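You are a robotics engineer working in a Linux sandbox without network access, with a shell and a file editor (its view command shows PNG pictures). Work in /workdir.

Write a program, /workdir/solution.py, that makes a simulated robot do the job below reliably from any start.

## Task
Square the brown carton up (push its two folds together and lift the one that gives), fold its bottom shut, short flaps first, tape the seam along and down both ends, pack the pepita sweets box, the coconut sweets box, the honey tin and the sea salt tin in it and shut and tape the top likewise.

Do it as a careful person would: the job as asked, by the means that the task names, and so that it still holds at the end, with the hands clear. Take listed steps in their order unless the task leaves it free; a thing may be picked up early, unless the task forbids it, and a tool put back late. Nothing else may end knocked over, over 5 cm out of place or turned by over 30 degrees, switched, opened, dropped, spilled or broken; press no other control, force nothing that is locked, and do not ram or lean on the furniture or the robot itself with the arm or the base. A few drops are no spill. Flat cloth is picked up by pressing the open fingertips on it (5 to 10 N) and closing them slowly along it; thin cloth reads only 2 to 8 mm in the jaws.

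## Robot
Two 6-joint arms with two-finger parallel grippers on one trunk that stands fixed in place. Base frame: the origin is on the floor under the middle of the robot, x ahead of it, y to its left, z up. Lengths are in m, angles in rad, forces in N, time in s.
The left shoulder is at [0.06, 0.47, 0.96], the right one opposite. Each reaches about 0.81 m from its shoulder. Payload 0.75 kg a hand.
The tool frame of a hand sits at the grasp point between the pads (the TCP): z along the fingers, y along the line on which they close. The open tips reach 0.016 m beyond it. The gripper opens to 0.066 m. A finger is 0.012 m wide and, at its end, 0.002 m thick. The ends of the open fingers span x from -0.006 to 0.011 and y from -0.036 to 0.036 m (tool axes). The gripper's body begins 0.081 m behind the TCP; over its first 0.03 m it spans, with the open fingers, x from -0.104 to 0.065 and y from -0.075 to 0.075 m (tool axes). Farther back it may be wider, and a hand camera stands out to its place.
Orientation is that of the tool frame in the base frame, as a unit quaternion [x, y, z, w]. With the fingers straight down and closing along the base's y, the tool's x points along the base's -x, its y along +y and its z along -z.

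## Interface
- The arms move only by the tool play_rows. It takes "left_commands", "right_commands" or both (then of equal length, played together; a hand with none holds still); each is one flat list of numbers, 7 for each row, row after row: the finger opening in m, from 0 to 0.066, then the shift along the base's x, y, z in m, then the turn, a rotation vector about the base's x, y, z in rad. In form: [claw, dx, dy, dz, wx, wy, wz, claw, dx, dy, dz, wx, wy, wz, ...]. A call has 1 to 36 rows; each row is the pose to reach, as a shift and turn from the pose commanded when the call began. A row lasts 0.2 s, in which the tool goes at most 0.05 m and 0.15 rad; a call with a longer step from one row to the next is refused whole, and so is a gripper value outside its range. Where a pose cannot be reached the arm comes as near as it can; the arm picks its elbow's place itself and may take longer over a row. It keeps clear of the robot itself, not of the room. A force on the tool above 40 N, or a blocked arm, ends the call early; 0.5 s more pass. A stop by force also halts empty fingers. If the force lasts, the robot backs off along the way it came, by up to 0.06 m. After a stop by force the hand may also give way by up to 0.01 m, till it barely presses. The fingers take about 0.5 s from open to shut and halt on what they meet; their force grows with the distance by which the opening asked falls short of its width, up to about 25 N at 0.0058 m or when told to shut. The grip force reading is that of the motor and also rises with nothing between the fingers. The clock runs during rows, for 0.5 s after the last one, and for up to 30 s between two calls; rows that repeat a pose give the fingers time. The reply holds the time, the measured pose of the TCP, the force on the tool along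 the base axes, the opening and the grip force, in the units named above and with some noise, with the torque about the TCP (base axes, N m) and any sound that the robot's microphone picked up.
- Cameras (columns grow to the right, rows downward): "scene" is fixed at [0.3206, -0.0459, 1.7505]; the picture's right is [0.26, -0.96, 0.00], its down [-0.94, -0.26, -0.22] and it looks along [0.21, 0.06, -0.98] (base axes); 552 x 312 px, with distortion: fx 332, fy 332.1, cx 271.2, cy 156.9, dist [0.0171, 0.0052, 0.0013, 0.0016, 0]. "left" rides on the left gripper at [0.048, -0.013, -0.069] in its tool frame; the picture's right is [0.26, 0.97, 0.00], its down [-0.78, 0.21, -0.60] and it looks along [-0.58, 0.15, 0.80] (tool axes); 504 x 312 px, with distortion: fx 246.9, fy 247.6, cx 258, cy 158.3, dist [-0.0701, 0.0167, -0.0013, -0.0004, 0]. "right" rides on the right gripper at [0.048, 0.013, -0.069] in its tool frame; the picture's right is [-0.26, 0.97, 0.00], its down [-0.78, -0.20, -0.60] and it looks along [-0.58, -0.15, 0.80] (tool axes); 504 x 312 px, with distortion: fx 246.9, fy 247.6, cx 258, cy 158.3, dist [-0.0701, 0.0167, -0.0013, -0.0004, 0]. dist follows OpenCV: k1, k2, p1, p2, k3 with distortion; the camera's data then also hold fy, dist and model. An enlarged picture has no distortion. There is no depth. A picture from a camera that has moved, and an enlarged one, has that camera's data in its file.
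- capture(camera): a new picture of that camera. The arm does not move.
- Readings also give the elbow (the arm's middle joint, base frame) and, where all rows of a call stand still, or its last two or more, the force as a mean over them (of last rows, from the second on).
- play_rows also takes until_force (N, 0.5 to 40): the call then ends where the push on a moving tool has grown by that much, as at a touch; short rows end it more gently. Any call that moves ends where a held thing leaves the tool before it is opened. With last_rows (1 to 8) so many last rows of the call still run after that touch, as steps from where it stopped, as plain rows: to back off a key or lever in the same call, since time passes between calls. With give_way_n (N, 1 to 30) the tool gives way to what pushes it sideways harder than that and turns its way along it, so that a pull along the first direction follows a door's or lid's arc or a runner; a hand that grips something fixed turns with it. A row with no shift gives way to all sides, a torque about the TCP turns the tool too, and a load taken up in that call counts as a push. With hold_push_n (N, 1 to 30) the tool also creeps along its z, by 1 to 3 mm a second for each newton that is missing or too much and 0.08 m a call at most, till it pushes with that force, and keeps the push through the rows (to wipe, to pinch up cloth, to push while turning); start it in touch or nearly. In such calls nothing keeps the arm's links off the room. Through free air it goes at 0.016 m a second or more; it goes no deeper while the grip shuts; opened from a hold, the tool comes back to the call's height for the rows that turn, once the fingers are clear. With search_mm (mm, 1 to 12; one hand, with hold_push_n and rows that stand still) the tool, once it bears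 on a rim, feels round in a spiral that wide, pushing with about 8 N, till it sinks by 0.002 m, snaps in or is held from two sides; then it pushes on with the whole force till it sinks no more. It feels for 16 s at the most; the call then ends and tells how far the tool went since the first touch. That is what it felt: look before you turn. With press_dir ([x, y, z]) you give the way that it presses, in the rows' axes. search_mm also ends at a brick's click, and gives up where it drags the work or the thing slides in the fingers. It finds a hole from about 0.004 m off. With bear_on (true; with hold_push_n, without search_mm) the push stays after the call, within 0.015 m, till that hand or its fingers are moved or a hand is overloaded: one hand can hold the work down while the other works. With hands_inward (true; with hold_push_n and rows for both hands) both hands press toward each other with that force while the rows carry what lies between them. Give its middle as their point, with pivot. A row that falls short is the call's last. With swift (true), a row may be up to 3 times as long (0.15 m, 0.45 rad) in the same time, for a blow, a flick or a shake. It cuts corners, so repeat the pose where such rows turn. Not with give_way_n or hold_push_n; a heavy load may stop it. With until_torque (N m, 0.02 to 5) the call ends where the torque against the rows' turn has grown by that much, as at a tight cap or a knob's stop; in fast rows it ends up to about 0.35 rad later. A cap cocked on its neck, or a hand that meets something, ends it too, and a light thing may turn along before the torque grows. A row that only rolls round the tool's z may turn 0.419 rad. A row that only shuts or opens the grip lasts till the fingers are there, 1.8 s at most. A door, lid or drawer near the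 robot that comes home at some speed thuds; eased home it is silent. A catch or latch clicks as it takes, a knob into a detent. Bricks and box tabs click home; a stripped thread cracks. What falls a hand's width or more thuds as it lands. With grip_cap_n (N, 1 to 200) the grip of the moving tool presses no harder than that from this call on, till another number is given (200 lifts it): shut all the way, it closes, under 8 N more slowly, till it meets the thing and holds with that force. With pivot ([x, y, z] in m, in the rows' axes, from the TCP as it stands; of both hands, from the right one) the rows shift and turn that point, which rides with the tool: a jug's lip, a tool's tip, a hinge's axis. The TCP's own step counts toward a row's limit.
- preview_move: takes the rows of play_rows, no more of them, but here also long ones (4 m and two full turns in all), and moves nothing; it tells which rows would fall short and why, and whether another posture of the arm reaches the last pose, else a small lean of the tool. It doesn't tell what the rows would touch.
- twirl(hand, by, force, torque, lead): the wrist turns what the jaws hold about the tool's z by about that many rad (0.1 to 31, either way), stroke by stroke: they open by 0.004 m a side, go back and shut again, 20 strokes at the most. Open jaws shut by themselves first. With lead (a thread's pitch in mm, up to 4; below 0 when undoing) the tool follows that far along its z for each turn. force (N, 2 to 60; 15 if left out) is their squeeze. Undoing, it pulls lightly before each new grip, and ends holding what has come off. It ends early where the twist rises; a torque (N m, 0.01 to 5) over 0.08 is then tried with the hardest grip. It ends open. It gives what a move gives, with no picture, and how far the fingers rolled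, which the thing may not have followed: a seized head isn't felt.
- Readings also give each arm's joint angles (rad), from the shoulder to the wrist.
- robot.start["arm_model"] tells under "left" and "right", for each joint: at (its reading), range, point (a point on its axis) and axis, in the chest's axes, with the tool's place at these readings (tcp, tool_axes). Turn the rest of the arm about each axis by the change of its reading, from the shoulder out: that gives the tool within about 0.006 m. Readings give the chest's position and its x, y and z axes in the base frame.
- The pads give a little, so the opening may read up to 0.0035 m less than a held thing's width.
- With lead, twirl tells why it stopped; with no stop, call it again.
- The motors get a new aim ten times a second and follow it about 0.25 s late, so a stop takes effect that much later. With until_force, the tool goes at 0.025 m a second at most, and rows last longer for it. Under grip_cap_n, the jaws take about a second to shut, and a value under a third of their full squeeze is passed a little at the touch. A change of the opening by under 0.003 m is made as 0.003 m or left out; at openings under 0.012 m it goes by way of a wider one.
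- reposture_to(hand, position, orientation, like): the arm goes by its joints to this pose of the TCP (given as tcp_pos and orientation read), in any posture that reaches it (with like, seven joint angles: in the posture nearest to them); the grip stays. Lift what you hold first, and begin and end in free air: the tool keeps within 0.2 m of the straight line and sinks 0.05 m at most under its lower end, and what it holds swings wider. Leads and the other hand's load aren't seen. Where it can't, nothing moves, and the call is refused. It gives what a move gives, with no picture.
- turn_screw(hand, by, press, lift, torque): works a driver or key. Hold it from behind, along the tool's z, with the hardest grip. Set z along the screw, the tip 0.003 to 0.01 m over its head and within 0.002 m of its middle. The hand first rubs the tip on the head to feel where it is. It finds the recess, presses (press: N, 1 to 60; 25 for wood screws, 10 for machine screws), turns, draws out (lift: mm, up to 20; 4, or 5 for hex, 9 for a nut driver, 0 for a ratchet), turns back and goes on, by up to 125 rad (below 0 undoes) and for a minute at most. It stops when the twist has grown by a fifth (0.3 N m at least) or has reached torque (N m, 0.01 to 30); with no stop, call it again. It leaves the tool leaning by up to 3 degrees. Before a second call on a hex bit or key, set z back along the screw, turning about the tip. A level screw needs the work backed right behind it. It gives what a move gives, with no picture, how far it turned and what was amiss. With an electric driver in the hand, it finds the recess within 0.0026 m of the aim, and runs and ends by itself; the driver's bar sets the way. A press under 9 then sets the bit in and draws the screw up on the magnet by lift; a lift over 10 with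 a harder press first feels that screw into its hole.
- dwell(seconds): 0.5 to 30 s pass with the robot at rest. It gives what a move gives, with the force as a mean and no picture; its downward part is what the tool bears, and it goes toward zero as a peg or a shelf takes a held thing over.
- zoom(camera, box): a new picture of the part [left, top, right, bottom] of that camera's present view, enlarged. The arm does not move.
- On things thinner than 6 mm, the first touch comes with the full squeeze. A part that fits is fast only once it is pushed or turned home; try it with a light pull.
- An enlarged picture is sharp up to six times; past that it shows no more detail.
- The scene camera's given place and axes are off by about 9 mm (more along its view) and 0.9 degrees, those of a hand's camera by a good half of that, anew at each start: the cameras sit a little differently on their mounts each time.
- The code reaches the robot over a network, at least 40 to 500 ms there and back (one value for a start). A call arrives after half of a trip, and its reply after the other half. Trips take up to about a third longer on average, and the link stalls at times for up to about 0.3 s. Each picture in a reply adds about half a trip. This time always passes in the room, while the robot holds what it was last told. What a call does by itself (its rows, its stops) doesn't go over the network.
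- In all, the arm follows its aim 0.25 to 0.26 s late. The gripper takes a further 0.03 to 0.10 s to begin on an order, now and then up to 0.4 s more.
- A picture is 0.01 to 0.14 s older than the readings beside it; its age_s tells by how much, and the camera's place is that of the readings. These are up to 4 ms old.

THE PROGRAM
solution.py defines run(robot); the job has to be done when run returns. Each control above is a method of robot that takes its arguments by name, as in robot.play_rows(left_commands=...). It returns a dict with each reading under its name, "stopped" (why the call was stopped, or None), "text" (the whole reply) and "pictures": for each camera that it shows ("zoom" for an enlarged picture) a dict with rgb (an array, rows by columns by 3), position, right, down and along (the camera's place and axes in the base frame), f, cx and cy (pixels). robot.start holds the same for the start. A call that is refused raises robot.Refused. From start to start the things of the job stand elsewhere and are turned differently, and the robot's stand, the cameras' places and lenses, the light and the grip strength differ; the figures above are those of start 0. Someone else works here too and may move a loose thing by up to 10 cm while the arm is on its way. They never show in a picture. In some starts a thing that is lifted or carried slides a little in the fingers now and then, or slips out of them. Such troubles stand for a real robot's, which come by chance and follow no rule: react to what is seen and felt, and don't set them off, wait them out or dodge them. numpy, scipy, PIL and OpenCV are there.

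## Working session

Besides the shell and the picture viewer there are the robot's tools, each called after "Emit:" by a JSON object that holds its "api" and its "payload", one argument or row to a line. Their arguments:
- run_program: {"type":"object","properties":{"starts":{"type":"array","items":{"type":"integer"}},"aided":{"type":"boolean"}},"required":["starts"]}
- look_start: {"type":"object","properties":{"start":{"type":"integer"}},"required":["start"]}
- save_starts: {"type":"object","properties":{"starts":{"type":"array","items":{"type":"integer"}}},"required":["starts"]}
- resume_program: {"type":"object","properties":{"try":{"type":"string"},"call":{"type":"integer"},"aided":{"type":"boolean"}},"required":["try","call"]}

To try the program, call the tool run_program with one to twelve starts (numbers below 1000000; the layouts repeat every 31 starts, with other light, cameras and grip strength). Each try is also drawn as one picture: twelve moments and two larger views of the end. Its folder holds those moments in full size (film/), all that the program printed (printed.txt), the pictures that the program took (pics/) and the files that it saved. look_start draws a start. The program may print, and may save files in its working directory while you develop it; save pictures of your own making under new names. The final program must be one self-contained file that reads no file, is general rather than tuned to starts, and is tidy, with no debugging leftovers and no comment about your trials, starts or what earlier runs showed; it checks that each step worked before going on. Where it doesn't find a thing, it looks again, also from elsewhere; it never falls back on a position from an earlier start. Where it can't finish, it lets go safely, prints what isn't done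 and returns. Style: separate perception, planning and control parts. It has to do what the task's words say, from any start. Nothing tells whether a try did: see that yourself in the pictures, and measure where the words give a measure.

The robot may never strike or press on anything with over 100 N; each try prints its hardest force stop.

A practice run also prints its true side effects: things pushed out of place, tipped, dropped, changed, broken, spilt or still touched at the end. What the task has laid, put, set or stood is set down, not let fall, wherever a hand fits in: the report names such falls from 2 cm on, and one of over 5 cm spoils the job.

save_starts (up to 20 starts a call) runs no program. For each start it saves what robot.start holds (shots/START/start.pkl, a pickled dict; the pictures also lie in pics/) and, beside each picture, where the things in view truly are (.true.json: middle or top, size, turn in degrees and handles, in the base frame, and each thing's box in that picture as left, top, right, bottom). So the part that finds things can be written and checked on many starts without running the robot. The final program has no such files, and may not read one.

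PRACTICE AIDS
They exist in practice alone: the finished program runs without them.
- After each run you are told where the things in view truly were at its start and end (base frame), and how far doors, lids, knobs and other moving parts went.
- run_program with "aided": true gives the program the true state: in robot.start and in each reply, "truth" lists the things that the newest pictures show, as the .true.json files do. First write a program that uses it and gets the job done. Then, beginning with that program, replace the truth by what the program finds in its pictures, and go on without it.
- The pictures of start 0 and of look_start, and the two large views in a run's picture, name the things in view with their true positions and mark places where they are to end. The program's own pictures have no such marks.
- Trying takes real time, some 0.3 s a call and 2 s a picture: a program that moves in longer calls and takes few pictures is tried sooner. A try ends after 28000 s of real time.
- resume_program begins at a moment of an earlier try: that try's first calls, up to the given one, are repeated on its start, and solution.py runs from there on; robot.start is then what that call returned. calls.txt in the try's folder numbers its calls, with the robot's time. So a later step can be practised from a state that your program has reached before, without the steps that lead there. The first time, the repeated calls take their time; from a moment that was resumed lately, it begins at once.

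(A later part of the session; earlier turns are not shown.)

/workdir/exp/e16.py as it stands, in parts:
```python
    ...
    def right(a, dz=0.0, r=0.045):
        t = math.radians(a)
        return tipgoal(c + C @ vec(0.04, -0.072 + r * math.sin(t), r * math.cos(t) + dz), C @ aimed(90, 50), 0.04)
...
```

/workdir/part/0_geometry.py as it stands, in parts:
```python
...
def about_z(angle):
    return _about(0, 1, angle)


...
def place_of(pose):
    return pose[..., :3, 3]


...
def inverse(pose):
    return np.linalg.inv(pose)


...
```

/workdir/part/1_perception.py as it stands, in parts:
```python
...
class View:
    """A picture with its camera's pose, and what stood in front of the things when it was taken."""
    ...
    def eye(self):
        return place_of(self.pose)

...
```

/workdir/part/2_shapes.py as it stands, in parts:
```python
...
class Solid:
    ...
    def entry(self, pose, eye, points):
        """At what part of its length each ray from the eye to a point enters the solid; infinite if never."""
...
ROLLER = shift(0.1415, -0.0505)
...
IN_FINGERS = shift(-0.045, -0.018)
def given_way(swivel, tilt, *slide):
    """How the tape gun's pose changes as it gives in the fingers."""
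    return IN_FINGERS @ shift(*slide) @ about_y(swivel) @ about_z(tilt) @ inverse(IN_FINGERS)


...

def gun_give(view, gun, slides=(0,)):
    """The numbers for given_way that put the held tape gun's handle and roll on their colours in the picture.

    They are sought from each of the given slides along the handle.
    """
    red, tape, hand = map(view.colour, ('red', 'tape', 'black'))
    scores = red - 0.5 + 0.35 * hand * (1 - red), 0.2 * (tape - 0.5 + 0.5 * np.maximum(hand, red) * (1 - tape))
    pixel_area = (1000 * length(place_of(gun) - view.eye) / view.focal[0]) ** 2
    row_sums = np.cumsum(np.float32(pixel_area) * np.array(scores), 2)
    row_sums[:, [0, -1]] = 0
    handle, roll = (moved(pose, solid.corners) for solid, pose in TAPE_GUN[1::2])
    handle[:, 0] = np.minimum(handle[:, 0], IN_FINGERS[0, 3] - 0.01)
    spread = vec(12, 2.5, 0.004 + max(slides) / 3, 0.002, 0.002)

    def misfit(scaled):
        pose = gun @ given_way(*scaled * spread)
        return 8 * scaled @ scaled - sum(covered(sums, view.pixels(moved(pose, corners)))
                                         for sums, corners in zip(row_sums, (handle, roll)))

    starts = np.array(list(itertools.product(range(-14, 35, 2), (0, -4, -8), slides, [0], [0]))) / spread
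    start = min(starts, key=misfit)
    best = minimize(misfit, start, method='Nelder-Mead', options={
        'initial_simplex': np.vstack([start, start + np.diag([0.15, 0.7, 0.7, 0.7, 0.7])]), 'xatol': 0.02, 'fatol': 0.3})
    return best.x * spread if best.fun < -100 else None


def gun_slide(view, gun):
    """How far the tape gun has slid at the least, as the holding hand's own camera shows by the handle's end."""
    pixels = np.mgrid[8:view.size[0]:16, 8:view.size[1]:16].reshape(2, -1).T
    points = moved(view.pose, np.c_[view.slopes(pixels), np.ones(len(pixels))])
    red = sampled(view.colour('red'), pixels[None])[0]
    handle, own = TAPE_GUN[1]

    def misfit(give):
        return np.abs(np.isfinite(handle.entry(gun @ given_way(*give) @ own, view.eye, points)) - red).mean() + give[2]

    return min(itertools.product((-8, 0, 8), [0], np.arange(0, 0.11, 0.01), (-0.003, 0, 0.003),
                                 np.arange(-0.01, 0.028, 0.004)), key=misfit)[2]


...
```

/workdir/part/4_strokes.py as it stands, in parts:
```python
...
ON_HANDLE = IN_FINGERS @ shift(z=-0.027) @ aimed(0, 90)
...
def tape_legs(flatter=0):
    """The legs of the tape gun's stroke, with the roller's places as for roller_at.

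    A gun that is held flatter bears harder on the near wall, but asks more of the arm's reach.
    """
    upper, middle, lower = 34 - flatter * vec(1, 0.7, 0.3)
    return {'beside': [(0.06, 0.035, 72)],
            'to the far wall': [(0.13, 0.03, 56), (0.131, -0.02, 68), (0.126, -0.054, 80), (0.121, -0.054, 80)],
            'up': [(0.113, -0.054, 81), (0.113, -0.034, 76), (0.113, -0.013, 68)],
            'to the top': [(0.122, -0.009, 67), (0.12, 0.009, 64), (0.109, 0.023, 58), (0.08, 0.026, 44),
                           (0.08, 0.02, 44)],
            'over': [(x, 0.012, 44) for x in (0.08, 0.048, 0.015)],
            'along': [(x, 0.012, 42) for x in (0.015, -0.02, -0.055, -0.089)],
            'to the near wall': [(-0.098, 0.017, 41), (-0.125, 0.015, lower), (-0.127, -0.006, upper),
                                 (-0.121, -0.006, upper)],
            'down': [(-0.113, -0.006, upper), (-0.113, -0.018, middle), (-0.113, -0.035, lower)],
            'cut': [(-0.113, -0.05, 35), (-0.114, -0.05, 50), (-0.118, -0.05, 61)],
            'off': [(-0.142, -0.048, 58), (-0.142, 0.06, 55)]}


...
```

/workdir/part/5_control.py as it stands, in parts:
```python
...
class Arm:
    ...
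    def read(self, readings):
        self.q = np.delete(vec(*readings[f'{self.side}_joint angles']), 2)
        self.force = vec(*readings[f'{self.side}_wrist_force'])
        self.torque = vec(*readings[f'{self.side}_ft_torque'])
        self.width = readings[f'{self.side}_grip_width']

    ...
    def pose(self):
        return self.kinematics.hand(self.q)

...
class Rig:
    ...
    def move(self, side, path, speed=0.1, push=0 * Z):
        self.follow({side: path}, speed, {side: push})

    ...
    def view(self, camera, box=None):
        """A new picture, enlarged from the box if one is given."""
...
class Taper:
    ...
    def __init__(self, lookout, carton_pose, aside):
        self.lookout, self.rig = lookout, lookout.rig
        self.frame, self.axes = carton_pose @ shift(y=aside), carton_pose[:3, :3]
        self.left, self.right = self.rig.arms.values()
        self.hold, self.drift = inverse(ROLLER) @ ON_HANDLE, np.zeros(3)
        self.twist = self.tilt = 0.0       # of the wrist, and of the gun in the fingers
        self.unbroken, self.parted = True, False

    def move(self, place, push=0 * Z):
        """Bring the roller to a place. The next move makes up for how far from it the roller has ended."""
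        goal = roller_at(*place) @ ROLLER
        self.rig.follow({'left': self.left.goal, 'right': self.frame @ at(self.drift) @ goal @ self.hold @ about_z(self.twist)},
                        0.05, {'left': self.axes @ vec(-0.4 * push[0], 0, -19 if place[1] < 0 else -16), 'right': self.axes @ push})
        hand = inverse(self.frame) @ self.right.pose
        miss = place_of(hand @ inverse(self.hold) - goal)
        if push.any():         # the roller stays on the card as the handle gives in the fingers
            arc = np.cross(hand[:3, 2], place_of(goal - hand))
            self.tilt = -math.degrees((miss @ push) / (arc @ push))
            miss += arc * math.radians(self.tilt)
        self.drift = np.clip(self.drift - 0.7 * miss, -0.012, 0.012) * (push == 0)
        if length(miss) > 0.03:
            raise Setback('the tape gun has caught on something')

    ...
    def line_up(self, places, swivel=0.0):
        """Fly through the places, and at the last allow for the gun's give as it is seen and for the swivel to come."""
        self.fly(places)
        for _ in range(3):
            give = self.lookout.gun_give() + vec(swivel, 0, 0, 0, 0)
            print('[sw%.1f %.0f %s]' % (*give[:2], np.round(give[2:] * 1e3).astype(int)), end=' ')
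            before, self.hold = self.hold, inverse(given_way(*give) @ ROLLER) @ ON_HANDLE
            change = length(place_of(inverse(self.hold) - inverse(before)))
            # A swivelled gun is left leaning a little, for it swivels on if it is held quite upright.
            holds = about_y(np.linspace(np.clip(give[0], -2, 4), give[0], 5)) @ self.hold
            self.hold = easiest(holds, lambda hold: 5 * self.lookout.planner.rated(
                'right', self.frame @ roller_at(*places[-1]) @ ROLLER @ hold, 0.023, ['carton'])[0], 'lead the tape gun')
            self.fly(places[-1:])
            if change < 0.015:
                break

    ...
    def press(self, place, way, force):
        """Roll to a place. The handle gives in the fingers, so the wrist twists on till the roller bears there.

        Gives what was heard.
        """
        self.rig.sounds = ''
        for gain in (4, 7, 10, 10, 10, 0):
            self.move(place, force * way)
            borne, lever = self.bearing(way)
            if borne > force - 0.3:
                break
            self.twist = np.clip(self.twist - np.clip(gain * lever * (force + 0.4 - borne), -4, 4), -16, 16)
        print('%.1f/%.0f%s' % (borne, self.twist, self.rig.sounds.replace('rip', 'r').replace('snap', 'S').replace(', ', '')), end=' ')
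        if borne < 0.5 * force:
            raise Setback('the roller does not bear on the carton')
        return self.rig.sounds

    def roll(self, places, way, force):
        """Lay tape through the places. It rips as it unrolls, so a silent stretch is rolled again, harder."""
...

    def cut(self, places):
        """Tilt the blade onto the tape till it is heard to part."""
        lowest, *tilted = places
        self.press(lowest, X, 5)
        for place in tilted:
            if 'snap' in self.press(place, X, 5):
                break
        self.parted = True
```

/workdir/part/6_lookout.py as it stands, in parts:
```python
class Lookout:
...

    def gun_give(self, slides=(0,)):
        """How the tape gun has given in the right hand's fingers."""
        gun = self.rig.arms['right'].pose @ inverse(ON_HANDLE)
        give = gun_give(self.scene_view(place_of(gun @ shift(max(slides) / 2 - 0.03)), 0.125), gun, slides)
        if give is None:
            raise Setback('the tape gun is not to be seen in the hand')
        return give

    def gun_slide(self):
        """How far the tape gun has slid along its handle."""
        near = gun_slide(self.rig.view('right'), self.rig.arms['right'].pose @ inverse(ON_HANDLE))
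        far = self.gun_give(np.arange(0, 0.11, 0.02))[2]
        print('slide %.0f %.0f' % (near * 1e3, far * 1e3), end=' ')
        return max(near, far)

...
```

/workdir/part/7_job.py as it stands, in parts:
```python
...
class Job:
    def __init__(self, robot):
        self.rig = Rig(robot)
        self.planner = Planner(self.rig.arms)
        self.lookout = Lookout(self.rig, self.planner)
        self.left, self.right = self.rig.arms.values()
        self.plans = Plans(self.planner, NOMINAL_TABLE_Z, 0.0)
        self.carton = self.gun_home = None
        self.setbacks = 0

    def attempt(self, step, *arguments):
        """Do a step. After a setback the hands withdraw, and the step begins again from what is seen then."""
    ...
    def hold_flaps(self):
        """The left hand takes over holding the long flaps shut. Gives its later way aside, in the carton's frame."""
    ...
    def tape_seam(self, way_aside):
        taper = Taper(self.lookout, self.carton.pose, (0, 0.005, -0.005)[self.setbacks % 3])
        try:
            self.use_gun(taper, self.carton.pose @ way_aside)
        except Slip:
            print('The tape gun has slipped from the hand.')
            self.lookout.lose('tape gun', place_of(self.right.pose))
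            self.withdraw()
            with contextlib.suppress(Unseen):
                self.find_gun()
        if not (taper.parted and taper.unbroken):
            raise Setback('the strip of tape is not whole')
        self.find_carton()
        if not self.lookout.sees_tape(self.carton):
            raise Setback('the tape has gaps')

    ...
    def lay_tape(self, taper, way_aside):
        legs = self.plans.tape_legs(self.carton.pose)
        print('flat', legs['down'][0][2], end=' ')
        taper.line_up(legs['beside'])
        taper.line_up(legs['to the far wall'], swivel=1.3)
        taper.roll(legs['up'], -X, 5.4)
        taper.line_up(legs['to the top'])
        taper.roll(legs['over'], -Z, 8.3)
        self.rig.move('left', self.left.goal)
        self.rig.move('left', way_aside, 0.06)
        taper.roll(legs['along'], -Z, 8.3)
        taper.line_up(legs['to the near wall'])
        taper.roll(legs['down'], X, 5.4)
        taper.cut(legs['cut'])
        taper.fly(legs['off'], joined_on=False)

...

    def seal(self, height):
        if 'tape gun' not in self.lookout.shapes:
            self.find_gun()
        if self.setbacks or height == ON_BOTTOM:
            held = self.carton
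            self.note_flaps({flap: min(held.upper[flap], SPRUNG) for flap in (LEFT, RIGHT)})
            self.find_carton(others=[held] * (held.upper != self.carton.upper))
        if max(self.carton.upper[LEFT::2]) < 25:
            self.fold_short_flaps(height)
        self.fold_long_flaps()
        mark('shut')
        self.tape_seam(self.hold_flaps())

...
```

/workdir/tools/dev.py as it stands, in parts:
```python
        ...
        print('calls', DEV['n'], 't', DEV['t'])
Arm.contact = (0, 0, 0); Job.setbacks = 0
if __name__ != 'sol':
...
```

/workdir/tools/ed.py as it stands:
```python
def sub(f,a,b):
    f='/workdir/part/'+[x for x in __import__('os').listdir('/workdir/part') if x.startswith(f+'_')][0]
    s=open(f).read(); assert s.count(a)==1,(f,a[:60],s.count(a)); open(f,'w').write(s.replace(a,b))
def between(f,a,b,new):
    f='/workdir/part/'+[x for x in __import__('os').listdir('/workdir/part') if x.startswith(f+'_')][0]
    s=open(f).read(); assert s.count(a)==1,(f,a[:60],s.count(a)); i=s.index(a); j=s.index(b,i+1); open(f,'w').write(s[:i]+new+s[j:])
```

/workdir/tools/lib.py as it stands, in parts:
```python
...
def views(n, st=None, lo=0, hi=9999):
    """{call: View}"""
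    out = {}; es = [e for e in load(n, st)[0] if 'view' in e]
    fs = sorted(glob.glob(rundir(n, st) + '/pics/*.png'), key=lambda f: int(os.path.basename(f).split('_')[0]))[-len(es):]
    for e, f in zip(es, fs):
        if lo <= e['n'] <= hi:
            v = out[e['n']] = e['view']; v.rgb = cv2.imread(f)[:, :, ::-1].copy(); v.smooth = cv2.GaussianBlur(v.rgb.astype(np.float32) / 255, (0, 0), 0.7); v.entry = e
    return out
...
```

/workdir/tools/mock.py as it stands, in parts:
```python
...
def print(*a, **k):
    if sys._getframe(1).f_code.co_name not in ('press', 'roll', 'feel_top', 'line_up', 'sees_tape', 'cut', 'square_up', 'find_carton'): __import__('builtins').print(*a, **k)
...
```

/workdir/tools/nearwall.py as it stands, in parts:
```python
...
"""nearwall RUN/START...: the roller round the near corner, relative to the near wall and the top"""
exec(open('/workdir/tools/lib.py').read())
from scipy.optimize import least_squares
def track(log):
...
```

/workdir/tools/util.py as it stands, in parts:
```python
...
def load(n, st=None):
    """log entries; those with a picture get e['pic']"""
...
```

```bash
cd /workdir; cat > /tmp/ge.py <<'E'
__name__='x'; exec(open('/workdir/tools/nearwall.py').read())
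data=[]
for r,s in [(84,9),(84,10),(84,16),(84,17),(83,10),(83,11),(83,13),(83,15)]:
    log,marks=load(r,s); tr=track(log); V=views(r,s)
    for n,v in V.items():
        if 'line_up' not in v.entry['where'] or v.camera!='scene': continue
        t=[t for t in tr if t['n']==n-1]
        if not t: continue
        t=t[0]; v._colours={}; e=v.entry; del v.entry
        data.append((r,s,n,v,t['hand'],t['G'],t['C']))
print(len(data)); pickle.dump([(r,s,n,v.__dict__,h,G,C) for r,s,n,v,h,G,C in data],open('/tmp/ge.pkl','wb'))
E
python3 /tmp/ge.py; sed -n 1,75p part/1_perception.py
```

```text
96
# ======================================================================================================
# Perception: pictures
# ======================================================================================================

# Each colour's range of hue, of saturation and of brightness.
COLOURS = {
    'card': ((20, 44), (0.28, 0.75), (0.03, 1.1)),
    'tape': ((20, 40), (0.61, 1.1), (0.1, 1.1)),
    'yellow': ((36, 54), (0.6, 1.1), (0.2, 1.1)),
    'lime': ((58, 110), (0.28, 1.1), (0.1, 1.1)),
    'blue': ((190, 235), (0.25, 1.1), (0.1, 1.1)),
    'pink': ((-30, 16), (0.16, 1.1), (0.1, 1.1)),
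    'red': ((-12, 15), (0.45, 1.1), (0.1, 1.1)),
    'black': ((-200, 200), (-1, 2), (-1, 0.24)),
    'table': ((62, 170), (0.05, 0.34), (0.14, 1.1)),
}


def within(value, low, high, softness):
    return np.clip(np.minimum(value - low, high - value) / softness + 0.5, 0, 1)


class View:
    """A picture with its camera's pose, and what stood in front of the things when it was taken."""

    def __init__(self, picture, camera, joints=None):
        self.camera, self.joints = camera, joints
        self.rgb = np.ascontiguousarray(picture['rgb'], np.uint8)
        self.size = vec(self.rgb.shape[1], self.rgb.shape[0])
        self.focal = vec(picture['f'], picture.get('fy') or picture['f'])
        self.middle = vec(picture['cx'], picture['cy'])
        self.distortion = np.zeros(5) if picture.get('dist') is None else vec(*picture['dist'])
        self.told_pose = at(picture['position'])
        axes = np.column_stack([picture['right'], picture['down'], picture['along']])
        self.told_pose[:3, :3] = Rotation.from_matrix(axes).as_matrix()
        self.pose = self.told_pose
        self.balls = np.zeros((0, 3)), np.zeros(0)
        self.screens = []
        self.smooth = cv2.GaussianBlur(self.rgb.astype(np.float32) / 255, (0, 0), 0.7)
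        self._colours = {}

    @property
    def eye(self):
        return place_of(self.pose)

    def pixels(self, points):
        local = (points - self.eye) @ self.pose[:3, :3]
        x, y = np.moveaxis(local[..., :2] / np.maximum(local[..., 2:], 1e-4), -1, 0).clip(-9, 9)
        k1, k2, p1, p2, _ = self.distortion
        r2 = np.minimum(x * x + y * y, 2.5)
        gain = 1 + k1 * r2 + k2 * r2 * r2 + 2 * p1 * y + 2 * p2 * x
        return np.stack([x * gain + p2 * r2, y * gain + p1 * r2], -1) * self.focal + self.middle

    def slopes(self, pixels):
        """The directions of the pixels' rays, as x / z and y / z in the camera's axes."""
        lens = np.eye(3)
        lens[:2, :2], lens[:2, 2] = np.diag(self.focal), self.middle
        return cv2.undistortPoints(np.asarray(pixels, float)[:, None], lens, self.distortion)[:, 0]

    def sees(self, points):
        """Whether each point is in the picture and not behind the robot or a screen."""
        pixels = self.pixels(points)
        rays = points - self.eye
        seen = ((pixels > 2) & (pixels < self.size - 3)).all(-1) & (rays @ self.pose[:3, 2] > 0.02)
        centres, radii = self.balls[0] - self.eye, self.balls[1] * 1.15
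        apart = length(centres) > radii + 0.012
        centres, radii = centres[apart], radii[apart]
        along = unit(rays) @ centres.T
        crossed = (length(centres) ** 2 - along ** 2 < radii ** 2) & (along > 0) & (along < length(rays)[:, None])
        for solid, pose in self.screens:
            seen &= ~(solid.entry(pose, self.eye, points) < 1)
        return seen & ~crossed.any(1)

    def colour(self, name):
        """How well each pixel has the colour, from 0 to 1. Glare and sheen make colours paler."""
```

```bash
cd /workdir; cat > /tmp/ge2.py <<'E'
exec(open('/workdir/tools/lib.py').read())
import inspect
D=pickle.load(open('/tmp/ge.pkl','rb')); data=[]
for r,s,n,d,h,G,C in D:
    v=View.__new__(View); v.__dict__=d; data.append((r,s,n,v,h,G,C))
src=open('/workdir/part/2_shapes.py').read(); src=src[src.index('def gun_give'):src.index('def gun_slide')]
def test(tag,*subs,show=False):
    t=src
    for a,b in subs: assert a in t; t=t.replace(a,b)
    exec(t,globals()); E=[]
    for r,s,n,v,h,G,C in data:
        gun=h@inverse(ON_HANDLE); g=gun_give(v,gun)
        if g is None: continue
        e=place_of(inverse(C)@(gun@given_way(*g)-G)@ROLLER)*1e3; tr=(place_of(inverse(IN_FINGERS)@inverse(gun)@G@IN_FINGERS)*1e3)
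        x=place_of(inverse(C)@G@ROLLER)[0]
        E.append([x,*e,g[2]*1e3,tr[0]])
        if show and x<-0.05: print(r,s,n,e.round(),'seen',(g*[1,1,1e3,1e3,1e3]).round(),'true slide',tr.round())
    E=np.array(E); near=E[:,0]<-0.05
    print(tag,'near mean',E[near,1:4].mean(0).round(1),'sd',E[near,1:4].std(0).round(1),'| other',E[~near,1:4].mean(0).round(1),E[~near,1:4].std(0).round(1),'slide',np.polyfit(E[:,5],E[:,4],1).round(2),flush=True)
test('now',show=True)
test('s8',('0.004 + max','0.008 + max'))
test('s8 roll.5',('0.004 + max','0.008 + max'),('0.2 * (tape','0.5 * (tape'))
test('s8 t1.5',('0.004 + max','0.008 + max'),('12, 2.5','12, 1.5'))
E
python3 /tmp/ge2.py
```

```text
84 9 430 [1. 3. 2.] seen [ 5. -0.  7.  1. -0.] true slide [ 7. -1.  1.]
84 10 368 [-3.  2.  9.] seen [5. 0. 4. 0. 4.] true slide [11. -2.  2.]
84 10 383 [21.  1. 26.] seen [ 7. -3. 10. -1.  3.] true slide [14. -4.  2.]
84 10 543 [ 0.  1. 14.] seen [11. -1. 13.  0.  3.] true slide [19. -3.  0.]
84 10 559 [29. -5. 39.] seen [11. -0. 16. -0.  2.] true slide [21. -5. -0.]
84 10 720 [-2.  2. 10.] seen [ 2. -0.  4. -1.  4.] true slide [11. -2.  3.]
84 10 861 [-3.  1.  9.] seen [ 5.  0.  3. -0.  3.] true slide [10. -2.  2.]
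84 10 863 [-1.  1. 12.] seen [ 6.  1.  3. -0.  3.] true slide [10. -2.  1.]
84 10 1012 [-3.  3.  8.] seen [ 8. -1.  6. -1.  3.] true slide [12. -2.  2.]
84 10 1027 [24.  0. 31.] seen [ 9. -2. 11. -0.  2.] true slide [15. -3.  1.]
84 16 352 [ -2. -14.   3.] seen [-2.  0. -3. -0.  0.] true slide [ 0.  1. -3.]
84 16 471 [-3. -9.  4.] seen [1. 0. 0. 0. 0.] true slide [ 5.  2. -2.]
84 16 1010 [-6. -8. -2.] seen [ 2. -3.  0.  0.  0.] true slide [ 3. -1. -4.]
84 16 1131 [-6. -8. -5.] seen [ 4. -3.  1.  0.  2.] true slide [ 3.  0. -3.]
84 16 1245 [ -1. -13.   1.] seen [ 1. -0.  0.  0.  1.] true slide [ 2.  0. -4.]
84 16 1255 [-9. -9. -5.] seen [-7. -8. -2.  1.  3.] true slide [-1. -2. -2.]
84 16 1257 [  9. -16.  16.] seen [-8.  1. -0.  0.  3.] true slide [-1. -2. -2.]
84 16 1259 [-0. -8.  3.] seen [-6. -4. -3. -0.  2.] true slide [-0. -2. -3.]
83 10 377 [-1.  2.  9.] seen [ 7.  0.  6. -0.  3.] true slide [12. -2.  1.]
83 10 389 [18. -1. 19.] seen [ 8. -5. 10. -1.  3.] true slide [14. -4.  1.]
83 10 391 [25. -3. 31.] seen [ 8. -1. 11. -0.  3.] true slide [14. -4.  1.]
83 10 393 [20. -1. 23.] seen [ 8. -3.  9. -1.  3.] true slide [13. -3.  1.]
83 10 956 [-1.  3.  7.] seen [ 9. -1.  5. -0.  3.] true slide [10. -2.  2.]
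83 11 355 [-9.  2. -2.] seen [ 5. -2.  1.  0.  1.] true slide [6. 1. 1.]
83 11 940 [-8. -1. -1.] seen [ 6. -1.  2.  1.  1.] true slide [8. 2. 0.]
83 13 373 [ 5. -3.  5.] seen [ 3.  2.  2. -3.  2.] true slide [ 2. -2.  2.]
83 13 936 [ 3. -2.  2.] seen [ 4.  1.  0. -1.  2.] true slide [ 0. -0.  2.]
83 13 947 [13. -0.  9.] seen [ 0. -2.  3. -3.  3.] true slide [ 2. -3.  4.]
83 13 949 [12. -1. 10.] seen [ 0. -3.  1. -2.  3.] true slide [ 0. -3.  4.]
83 15 351 [-0.  0.  3.] seen [-1.  1. -3.  1.  0.] true slide [-2. -0.  1.]
now near mean [ 4.1 -2.7  9.8] sd [10.7  5.3 10.9] | other [-4.  -3.2  1.1] [4.4 6.  2.9] slide [0.46 0.05]
s8 near mean [ 4.7 -2.7  9.4] sd [11.9  5.4 11.5] | other [-3.6 -3.3 -0.1] [4.2 6.3 4. ] slide [0.44 1.22]
s8 roll.5 near mean [ 3.5 -3.9  8.8] sd [10.4  7.1 11.1] | other [-6.8 -3.7 -0.4] [ 4.7 10.3  4.5] slide [0.52 0.24]
s8 t1.5 near mean [ 6.4 -2.7 11.3] sd [12.   5.3 11. ] | other [-2.3 -3.3  0.1] [3.5 6.1 3.7] slide [0.5  1.13]
```

```bash
cd /workdir; cp -r part backup/part_084; cat > /tmp/e.py <<'E'
exec(open('/workdir/tools/ed.py').read())
sub('4',"""            'along': [(x, 0.012, 42) for x in (0.015, -0.02, -0.055, -0.089)],
            'to the near wall': [(-0.098, 0.017, 41), (-0.125, 0.015, lower), (-0.127, -0.006, upper),
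                                 (-0.121, -0.006, upper)],
            'down': [(-0.113, -0.006, upper), (-0.113, -0.018, middle), (-0.113, -0.035, lower)],""",
"""            'along': [(x, 0.012, 42) for x in (0.015, -0.02, -0.052, -0.082)],
            'to the edge': [(-0.082, 0.012, 42), (-0.099, 0.012, 42)],
            'to the near wall': [(-0.11, 0.019, 41), (-0.128, 0.016, lower), (-0.129, -0.013, upper),
                                 (-0.122, -0.013, upper)],
            'down': [(-0.113, -0.013, upper), (-0.113, -0.022, middle), (-0.113, -0.038, lower)],""")
sub('5',"""        self.twist = self.tilt = 0.0       # of the wrist, and of the gun in the fingers
""","""        self.twist = self.tilt = 0.0       # of the wrist, and of the gun in the fingers
        self.give = np.eye(4)
""")
sub('5',"-0.012, 0.012) * (push == 0)","-0.018, 0.018) * (push == 0)")
sub('5',"""            before, self.hold = self.hold, inverse(given_way(*give) @ ROLLER) @ ON_HANDLE
""","""            self.give = given_way(*give)
            before, self.hold = self.hold, inverse(self.give @ ROLLER) @ ON_HANDLE
""")
sub('5',"give = self.lookout.gun_give() + vec","give = self.lookout.gun_give(self.right.pose @ inverse(ON_HANDLE)) + vec")
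sub('5',"        if borne < 0.5 * force:\n","        if borne < 0.5 * force and 'snap' not in self.rig.sounds:\n")
sub('5',"""    def cut(self, places):""","""    def roll_out(self, places, force):
        """Roll on to the top's edge. The roller trails as it bears on the card, so its place is looked at first."""
        start, edge = np.array(places)
        gun = self.right.pose @ about_z(self.tilt) @ inverse(ON_HANDLE) @ self.give
        seen = inverse(self.frame) @ gun @ given_way(*self.lookout.gun_give(gun)) @ ROLLER
        print('lag %.0f' % (1e3 * (seen[0, 3] - start[0])), end=' ')
        self.move(edge - np.clip(seen[0, 3] - start[0], -0.008, 0.022) * X, -force * Z)

    def cut(self, places):""")
between('6',"    def gun_give(self","        give = gun_give(",'''    def gun_give(self, gun, slides=(0,)):
        """How the tape gun has given in the right hand's fingers from this pose."""
''')
sub('6',"""        near = gun_slide(self.rig.view('right'), self.rig.arms['right'].pose @ inverse(ON_HANDLE))
        far = self.gun_give(np.arange(0, 0.11, 0.02))[2]
""","""        gun = self.rig.arms['right'].pose @ inverse(ON_HANDLE)
        near, far = gun_slide(self.rig.view('right'), gun), self.gun_give(gun, np.arange(0, 0.11, 0.02))[2]
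""")
sub('7',"""        taper.line_up(legs['to the near wall'])""","""        taper.roll_out(legs['to the edge'], 8.3)
        taper.line_up(legs['to the near wall'])""")
E
cat tools/ed.py; python3 /tmp/e.py; grep -n "def gun_give" -A 12 part/6_lookout.py; cat exp/s7.py; ls exp | tr '\n' ' '
```

```text
def sub(f,a,b):
    f='/workdir/part/'+[x for x in __import__('os').listdir('/workdir/part') if x.startswith(f+'_')][0]
    s=open(f).read(); assert s.count(a)==1,(f,a[:60],s.count(a)); open(f,'w').write(s.replace(a,b))
def between(f,a,b,new):
    f='/workdir/part/'+[x for x in __import__('os').listdir('/workdir/part') if x.startswith(f+'_')][0]
    s=open(f).read(); assert s.count(a)==1,(f,a[:60],s.count(a)); i=s.index(a); j=s.index(b,i+1); open(f,'w').write(s[:i]+new+s[j:])
140:    def gun_give(self, slides=(0,)):
141-        """How the tape gun has given in the right hand's fingers."""
142-        gun = self.rig.arms['right'].pose @ inverse(ON_HANDLE)
143-        give = gun_give(self.scene_view(place_of(gun @ shift(max(slides) / 2 - 0.03)), 0.125), gun, slides)
144-        if give is None:
145-            raise Setback('the tape gun is not to be seen in the hand')
146-        return give
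147-
148-    def gun_slide(self):
149-        """How far the tape gun has slid along its handle."""
150-        near = gun_slide(self.rig.view('right'), self.rig.arms['right'].pose @ inverse(ON_HANDLE))
151-        far = self.gun_give(np.arange(0, 0.11, 0.02))[2]
152-        print('slide %.0f %.0f' % (near * 1e3, far * 1e3), end=' ')


def main(job):
    job.run(FIRST)
    goods()
e1.py e10.py e11.py e12.py e13.py e14.py e15.py e16.py e17.py e18.py e19.py e2.py e20.py e21.py e22.py e23.py e3.py e4.py e5.py e6.py e7.py e8.py e9.py f1.py f2.py g.py gunlib.py h1.py h2.py h3.py h4.py p1.py s7.py slid.py t1.py   File "/tmp/e.py", line 23
    """Roll on to the top's edge. The roller trails as it bears on the card, so its place is looked at first."""
                         ^
SyntaxError: unterminated string literal (detected at line 23)
```

```bash
cd /workdir; python3 - <<'E'
s=open('/tmp/e.py').read()
s=s.replace('''"""    def cut(self, places):""","""    def roll_out''','''"""    def cut(self, places):""",\'\'\'    def roll_out''').replace('''    def cut(self, places):""")
between''','''    def cut(self, places):\'\'\')
between''')
open('/tmp/e.py','w').write(s)
E
python3 /tmp/e.py; grep -n "def gun_give" -A 12 part/6_lookout.py; grep -n "def roll_out" -A 9 part/5_control.py; python3 - <<'E'
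exec(open('/workdir/tools/lib.py').read())
for r,s in ((84,10),(84,16),(84,9),(84,17)):
    log,marks=load(r,s); print(r,s,[(e['n'],e['tags'][0][:10]) for e in log if 'tags' in e][:14])
E
```

```text
140:    def gun_give(self, gun, slides=(0,)):
141-        """How the tape gun has given in the right hand's fingers from this pose."""
142-        give = gun_give(self.scene_view(place_of(gun @ shift(max(slides) / 2 - 0.03)), 0.125), gun, slides)
143-        if give is None:
144-            raise Setback('the tape gun is not to be seen in the hand')
145-        return give
146-
147-    def gun_slide(self):
148-        """How far the tape gun has slid along its handle."""
149-        gun = self.rig.arms['right'].pose @ inverse(ON_HANDLE)
150-        near, far = gun_slide(self.rig.view('right'), gun), self.gun_give(gun, np.arange(0, 0.11, 0.02))[2]
151-        print('slide %.0f %.0f' % (near * 1e3, far * 1e3), end=' ')
152-        return max(near, far)
282:    def roll_out(self, places, force):
283-        """Roll on to the top's edge. The roller trails as it bears on the card, so its place is looked at first."""
284-        start, edge = np.array(places)
285-        gun = self.right.pose @ about_z(self.tilt) @ inverse(ON_HANDLE) @ self.give
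286-        seen = inverse(self.frame) @ gun @ given_way(*self.lookout.gun_give(gun)) @ ROLLER
287-        print('lag %.0f' % (1e3 * (seen[0, 3] - start[0])), end=' ')
288-        self.move(edge - np.clip(seen[0, 3] - start[0], -0.008, 0.022) * X, -force * Z)
289-
290-    def cut(self, places):
291-        """Tilt the blade onto the tape till it is heard to part."""
84 10 [(83, 'find the t'), (102, 'make room'), (112, 'folds'), (139, 'square the'), (167, 'stand it u'), (191, 'creased'), (215, 'creased'), (237, 'nipped'), (286, 'shut'), (312, 'hoisted'), (436, 'shut'), (470, 'hoisted'), (616, 'shut'), (651, 'hoisted')]
84 16 [(83, 'find the t'), (101, 'make room'), (111, 'folds'), (134, 'square the'), (162, 'stand it u'), (184, 'creased'), (208, 'creased'), (232, 'nipped'), (279, 'shut'), (308, 'hoisted'), (400, 'shut'), (427, 'hoisted'), (506, 'shut and t'), (535, 'turn it ov')]
84 9 [(83, 'find the t'), (100, 'make room'), (124, 'folds'), (150, 'square the'), (174, 'stand it u'), (197, 'moved'), (220, 'creased'), (243, 'creased'), (266, 'nipped'), (287, 'moved'), (339, 'shut'), (367, 'hoisted'), (483, 'shut and t'), (510, 'turn it ov')]
84 17 [(83, 'find the t'), (99, 'make room'), (123, 'folds'), (149, 'square the'), (173, 'stand it u'), (196, 'creased'), (220, 'creased'), (245, 'nipped'), (297, 'shut'), (327, 'hoisted'), (391, 'shut'), (441, 'shut'), (490, 'shut'), (535, 'shut')]
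```

```bash
cd /workdir; cat > /tmp/e.py <<'E'
exec(open('/workdir/tools/ed.py').read())
sub('7',"        self.setbacks = 0\n\n    def attempt","        self.setbacks = self.strips = 0\n\n    def attempt")
sub('7',"""        if not (taper.parted and taper.unbroken):
            raise""","""        self.strips += taper.parted
        if not taper.parted or not taper.unbroken and self.strips < 2:      # a second strip need only mend the first
            raise""")
sub('7',"""    def seal(self, height):
""","""    def seal(self, height):
        self.strips *= bool(self.setbacks)
""")
E
python3 /tmp/e.py; sed -i 's/Arm.contact = (0, 0, 0); Job.setbacks = 0/Arm.contact = (0, 0, 0); Job.setbacks = Job.strips = 0/' tools/dev.py
cat > exp/t2.py <<'E'


def main(job):
    job.tape_seam(job.hold_flaps()); print('WHOLE')
E
tools/mk exp/t2.py 84/10:286 84/16:279
```

```text
(no output)
```

Emit:
{"api": "resume_program", "payload": {
  "try": "084_start10",
  "call": 286,
  "aided": true
}}

```text
start 10: the program ran to its end; ended at 574 s after 122 calls; force stops 0; side effects: none; picture: runs/085_start10/film.png
truly, at the start (base frame, m): brown carton middle [0.468, -0.113, 0.732], turned -84.0 degrees; pepita sweets box middle [0.472, 0.192, 0.753], turned 86.0 degrees; brown carton inside top [0.424, -0.118, 0.803], turned -84.0 degrees; coconut sweets box middle [0.569, 0.297, 0.758], turned 94.0 degrees; honey tin middle [0.568, 0.192, 0.759], turned 90.0 degrees; sea salt tin middle [0.473, 0.297, 0.759], turned 90.0 degrees; parts board middle [0.52, 0.242, 0.734], turned 90.0 degrees; brown carton left bottom flap middle [0.383, -0.092, 0.738], turned to 0.0 degrees (shut 90.0, open 0.0); brown carton front bottom flap middle [0.383, -0.123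, 0.732], turned to 0.0 degrees (shut 90.0, open 0.0); brown carton left wall middle [0.465, -0.083, 0.738], turned to 2.0 degrees (shut 90.0, open 0.0); brown carton back bottom flap middle [0.398, -0.262, 0.741], turned to 0.0 degrees (shut 90.0, open 0.0); brown carton back wall middle [0.484, -0.252, 0.741], turned to 178.0 degrees (shut 90.0, open 0.0); brown carton left top flap middle [0.547, -0.074, 0.738], turned to 0.0 degrees (shut 90.0, open 0.0); brown carton front top flap middle [0.554, -0.104, 0.732], turned to 0.0 degrees (shut 90.0, open 0.0); brown carton back top flap middle [0.57, -0.243, 0.741], turned to 0.0 degrees (shut 90.0, open 0.0)
truly, at the end (base frame, m): brown carton middle [0.433, -0.007, 0.851], turned -179.0 degrees; pepita sweets box middle [0.472, 0.192, 0.753], turned 86.0 degrees; brown carton inside top [0.434, -0.079, 0.896], turned -179.0 degrees; coconut sweets box middle [0.569, 0.297, 0.758], turned 94.0 degrees; honey tin middle [0.568, 0.192, 0.759], turned 90.0 degrees; sea salt tin middle [0.473, 0.297, 0.759], turned 90.0 degrees; brown carton front bottom flap middle [0.433, -0.043, 0.902], turned to 90.3 degrees (shut 90.0, open 0.0); red tape gun middle [0.597, -0.616, 0.759], turned 6.0 degrees; brown carton right bottom flap middle [0.364, -0.082, 0.898], turned to 89.9 degrees (shut 90.0, open 0.0); brown carton back bottom flap middle [0.428, -0.115, 0.902], turned to 90.2 degrees (shut 90.0, open 0.0); brown carton left bottom flap middle [0.497, -0.077, 0.898], turned to 89.9 degrees (shut 90.0, open 0.0); brown carton right wall middle [0.329, -0.081, 0.851], turned to 87.3 degrees (shut 90.0, open 0.0); brown carton back wall middle [0.429, -0.151, 0.851], turned to 92.7 degrees (shut 90.0, open 0.0);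 brown carton left wall middle [0.532, -0.078, 0.851], turned to 87.3 degrees (shut 90.0, open 0.0); brown carton front top flap middle [0.433, -0.008, 0.765], turned to 0.4 degrees (shut 90.0, open 0.0); brown carton left top flap middle [0.532, -0.078, 0.769], turned to 0.0 degrees (shut 90.0, open 0.0)
truly, parts that move: brown carton left bottom flap turns from 90 (shut) to 0 (open) degrees: 0 at the start, -0.2 to 96.4 on the way, 89.9 at the end; brown carton front bottom flap turns from 90 (shut) to 0 (open) degrees: 0 at the start, -1.7 to 90.4 on the way, 90.3 at the end; brown carton left wall turns from 90 (shut) to 0 (open) degrees: 2 at the start, 2 to 135 on the way, 87.3 at the end; brown carton back bottom flap turns from 90 (shut) to 0 (open) degrees: 0 at the start, 0 to 90.4 on the way, 90.2 at the end; brown carton back wall turns from 90 (shut) to 0 (open) degrees: 178 at the start, 45 to 178 on the way, 92.7 at the end; brown carton left top flap turns from 90 (shut) to 0 (open) degrees: 0 at the start, 0 to 0 on the way, 0 at the end; brown carton front top flap turns from 90 (shut) to 0 (open) degrees: 0 at the start, -0.9 to 3 on the way, 0.4 at the end; brown carton back top flap turns from 90 (shut) to 0 (open) degrees: 0 at the start, -0.4 to 2.5 on the way, 0.9 at the end
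```

```bash
cd /workdir; cut -c1-700 runs/085_start10/out.txt; python3 tools/nearwall.py 85/10
```

```text
291 held FBF=87 LW=87 [ 0  1 15] [0 0 7] [ 0  0 -1] [-3  2 -3]
m35 f47 slide 0 11 flat 24.0 [sw7.2 -1 [2 0 1]] [sw8.1 -1 [2 0 0]] [sw9.0 -3 [ 3 -2  1]] 5.1/15 5.1/16r 5.2/16r | [sw13.3 -4 [4 0 2]] 8.0/8r 8.1/9r 8.7/10r | 8.0/10 8.2/11 [sw12.2 -3 [4 0 2]] 6.4/8 8.5/10r 8.1/10Sr 8.5/10r | lag -0 [sw9.8 -3 [6 0 4]] 5.3/-3r 5.7/-4 5.3/-5r | 4.8/-6 4.9/-12S 408 SETBACK the strip of tape is not whole tape_seam:2258

calls 408 t 573.5
85/10 379 last -95 wall -125 air z-13 p24  | -36r -28 -23 -33 -33 -48 -48r -59 -61 | y -14 -9 -5
```

Emit:
{"api": "resume_program", "payload": {
  "try": "084_start16",
  "call": 279,
  "aided": true
}}

```text
start 16: the program ran to its end; ended at 620 s after 117 calls; force stops 0; side effects: none; picture: runs/086_start16/film.png
truly, at the start (base frame, m): pepita sweets box middle [0.473, 0.146, 0.753], turned 94.0 degrees; brown carton inside top [0.423, -0.162, 0.803], turned -96.0 degrees; coconut sweets box middle [0.554, 0.263, 0.758], turned 102.0 degrees; honey tin middle [0.568, 0.159, 0.759], turned 98.0 degrees; sea salt tin middle [0.459, 0.25, 0.759], turned 98.0 degrees; brown carton left bottom flap middle [0.389, -0.128, 0.738], turned to 0.0 degrees (shut 90.0, open 0.0); brown carton front bottom flap middle [0.382, -0.158, 0.732], turned to 0.0 degrees (shut 90.0, open 0.0); brown carton left wall middle [0.471, -0.137, 0.738], turned to 2.0 degrees (shut 90.0, open 0.0); brown carton back bottom flap middle [0.367, -0.297, 0.741], turned to 0.0 degrees (shut 90.0, open 0.0); brown carton back wall middle [0.453, -0.306, 0.741], turned to 178.0 degrees (shut 90.0, open 0.0); brown carton left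 top flap middle [0.553, -0.146, 0.738], turned to 0.0 degrees (shut 90.0, open 0.0); brown carton front top flap middle [0.554, -0.176, 0.732], turned to 0.0 degrees (shut 90.0, open 0.0); brown carton back top flap middle [0.539, -0.315, 0.741], turned to 0.0 degrees (shut 90.0, open 0.0); parts board middle [0.514, 0.202, 0.734], turned 98.0 degrees; red tape gun middle [0.544, -0.504, 0.759], turned -6.0 degrees
truly, at the end (base frame, m): brown carton middle [0.448, -0.015, 0.851], turned -179.0 degrees; pepita sweets box middle [0.473, 0.146, 0.753], turned 94.0 degrees; brown carton inside top [0.45, -0.087, 0.896], turned -179.0 degrees; coconut sweets box middle [0.554, 0.263, 0.758], turned 102.0 degrees; honey tin middle [0.568, 0.159, 0.759], turned 98.0 degrees; sea salt tin middle [0.459, 0.25, 0.759], turned 98.0 degrees; brown carton front bottom flap middle [0.449, -0.051, 0.902], turned to 90.2 degrees (shut 90.0, open 0.0); red tape gun middle [0.544, -0.609, 0.759], turned -5.0 degrees; brown carton right bottom flap middle [0.38, -0.09, 0.897], turned to 91.6 degrees (shut 90.0, open 0.0); brown carton back bottom flap middle [0.444, -0.123, 0.902], turned to 90.2 degrees (shut 90.0, open 0.0); brown carton left bottom flap middle [0.513, -0.085, 0.898], turned to 89.9 degrees (shut 90.0, open 0.0); brown carton right wall middle [0.345, -0.089, 0.851], turned to 87.3 degrees (shut 90.0, open 0.0); brown carton back wall middle [0.444, -0.159, 0.851], turned to 92.7 degrees (shut 90.0, open 0.0); brown carton left wall middle [0.548, -0.086, 0.851], turned to 87.3 degrees (shut 90.0, open 0.0); brown carton front top flap middle [0.448, -0.015, 0.765], turned to -0.0 degrees (shut 90.0, open 0.0); brown carton right top flap middle [0.345, -0.089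, 0.769], turned to -0.0 degrees (shut 90.0, open 0.0)
truly, parts that move: brown carton left bottom flap turns from 90 (shut) to 0 (open) degrees: 0 at the start, -0.2 to 97.8 on the way, 89.9 at the end; brown carton front bottom flap turns from 90 (shut) to 0 (open) degrees: 0 at the start, 0 to 90.4 on the way, 90.2 at the end; brown carton left wall turns from 90 (shut) to 0 (open) degrees: 2 at the start, 2 to 135 on the way, 87.3 at the end; brown carton back bottom flap turns from 90 (shut) to 0 (open) degrees: 0 at the start, 0 to 90.4 on the way, 90.2 at the end; brown carton back wall turns from 90 (shut) to 0 (open) degrees: 178 at the start, 45 to 178 on the way, 92.7 at the end; brown carton left top flap turns from 90 (shut) to 0 (open) degrees: 0 at the start, 0 to 0 on the way, 0 at the end; brown carton front top flap turns from 90 (shut) to 0 (open) degrees: 0 at the start, -0.2 to 2.1 on the way, -0 at the end; brown carton back top flap turns from 90 (shut) to 0 (open) degrees: 0 at the start, -1 to 2.1 on the way, 0.8 at the end
```

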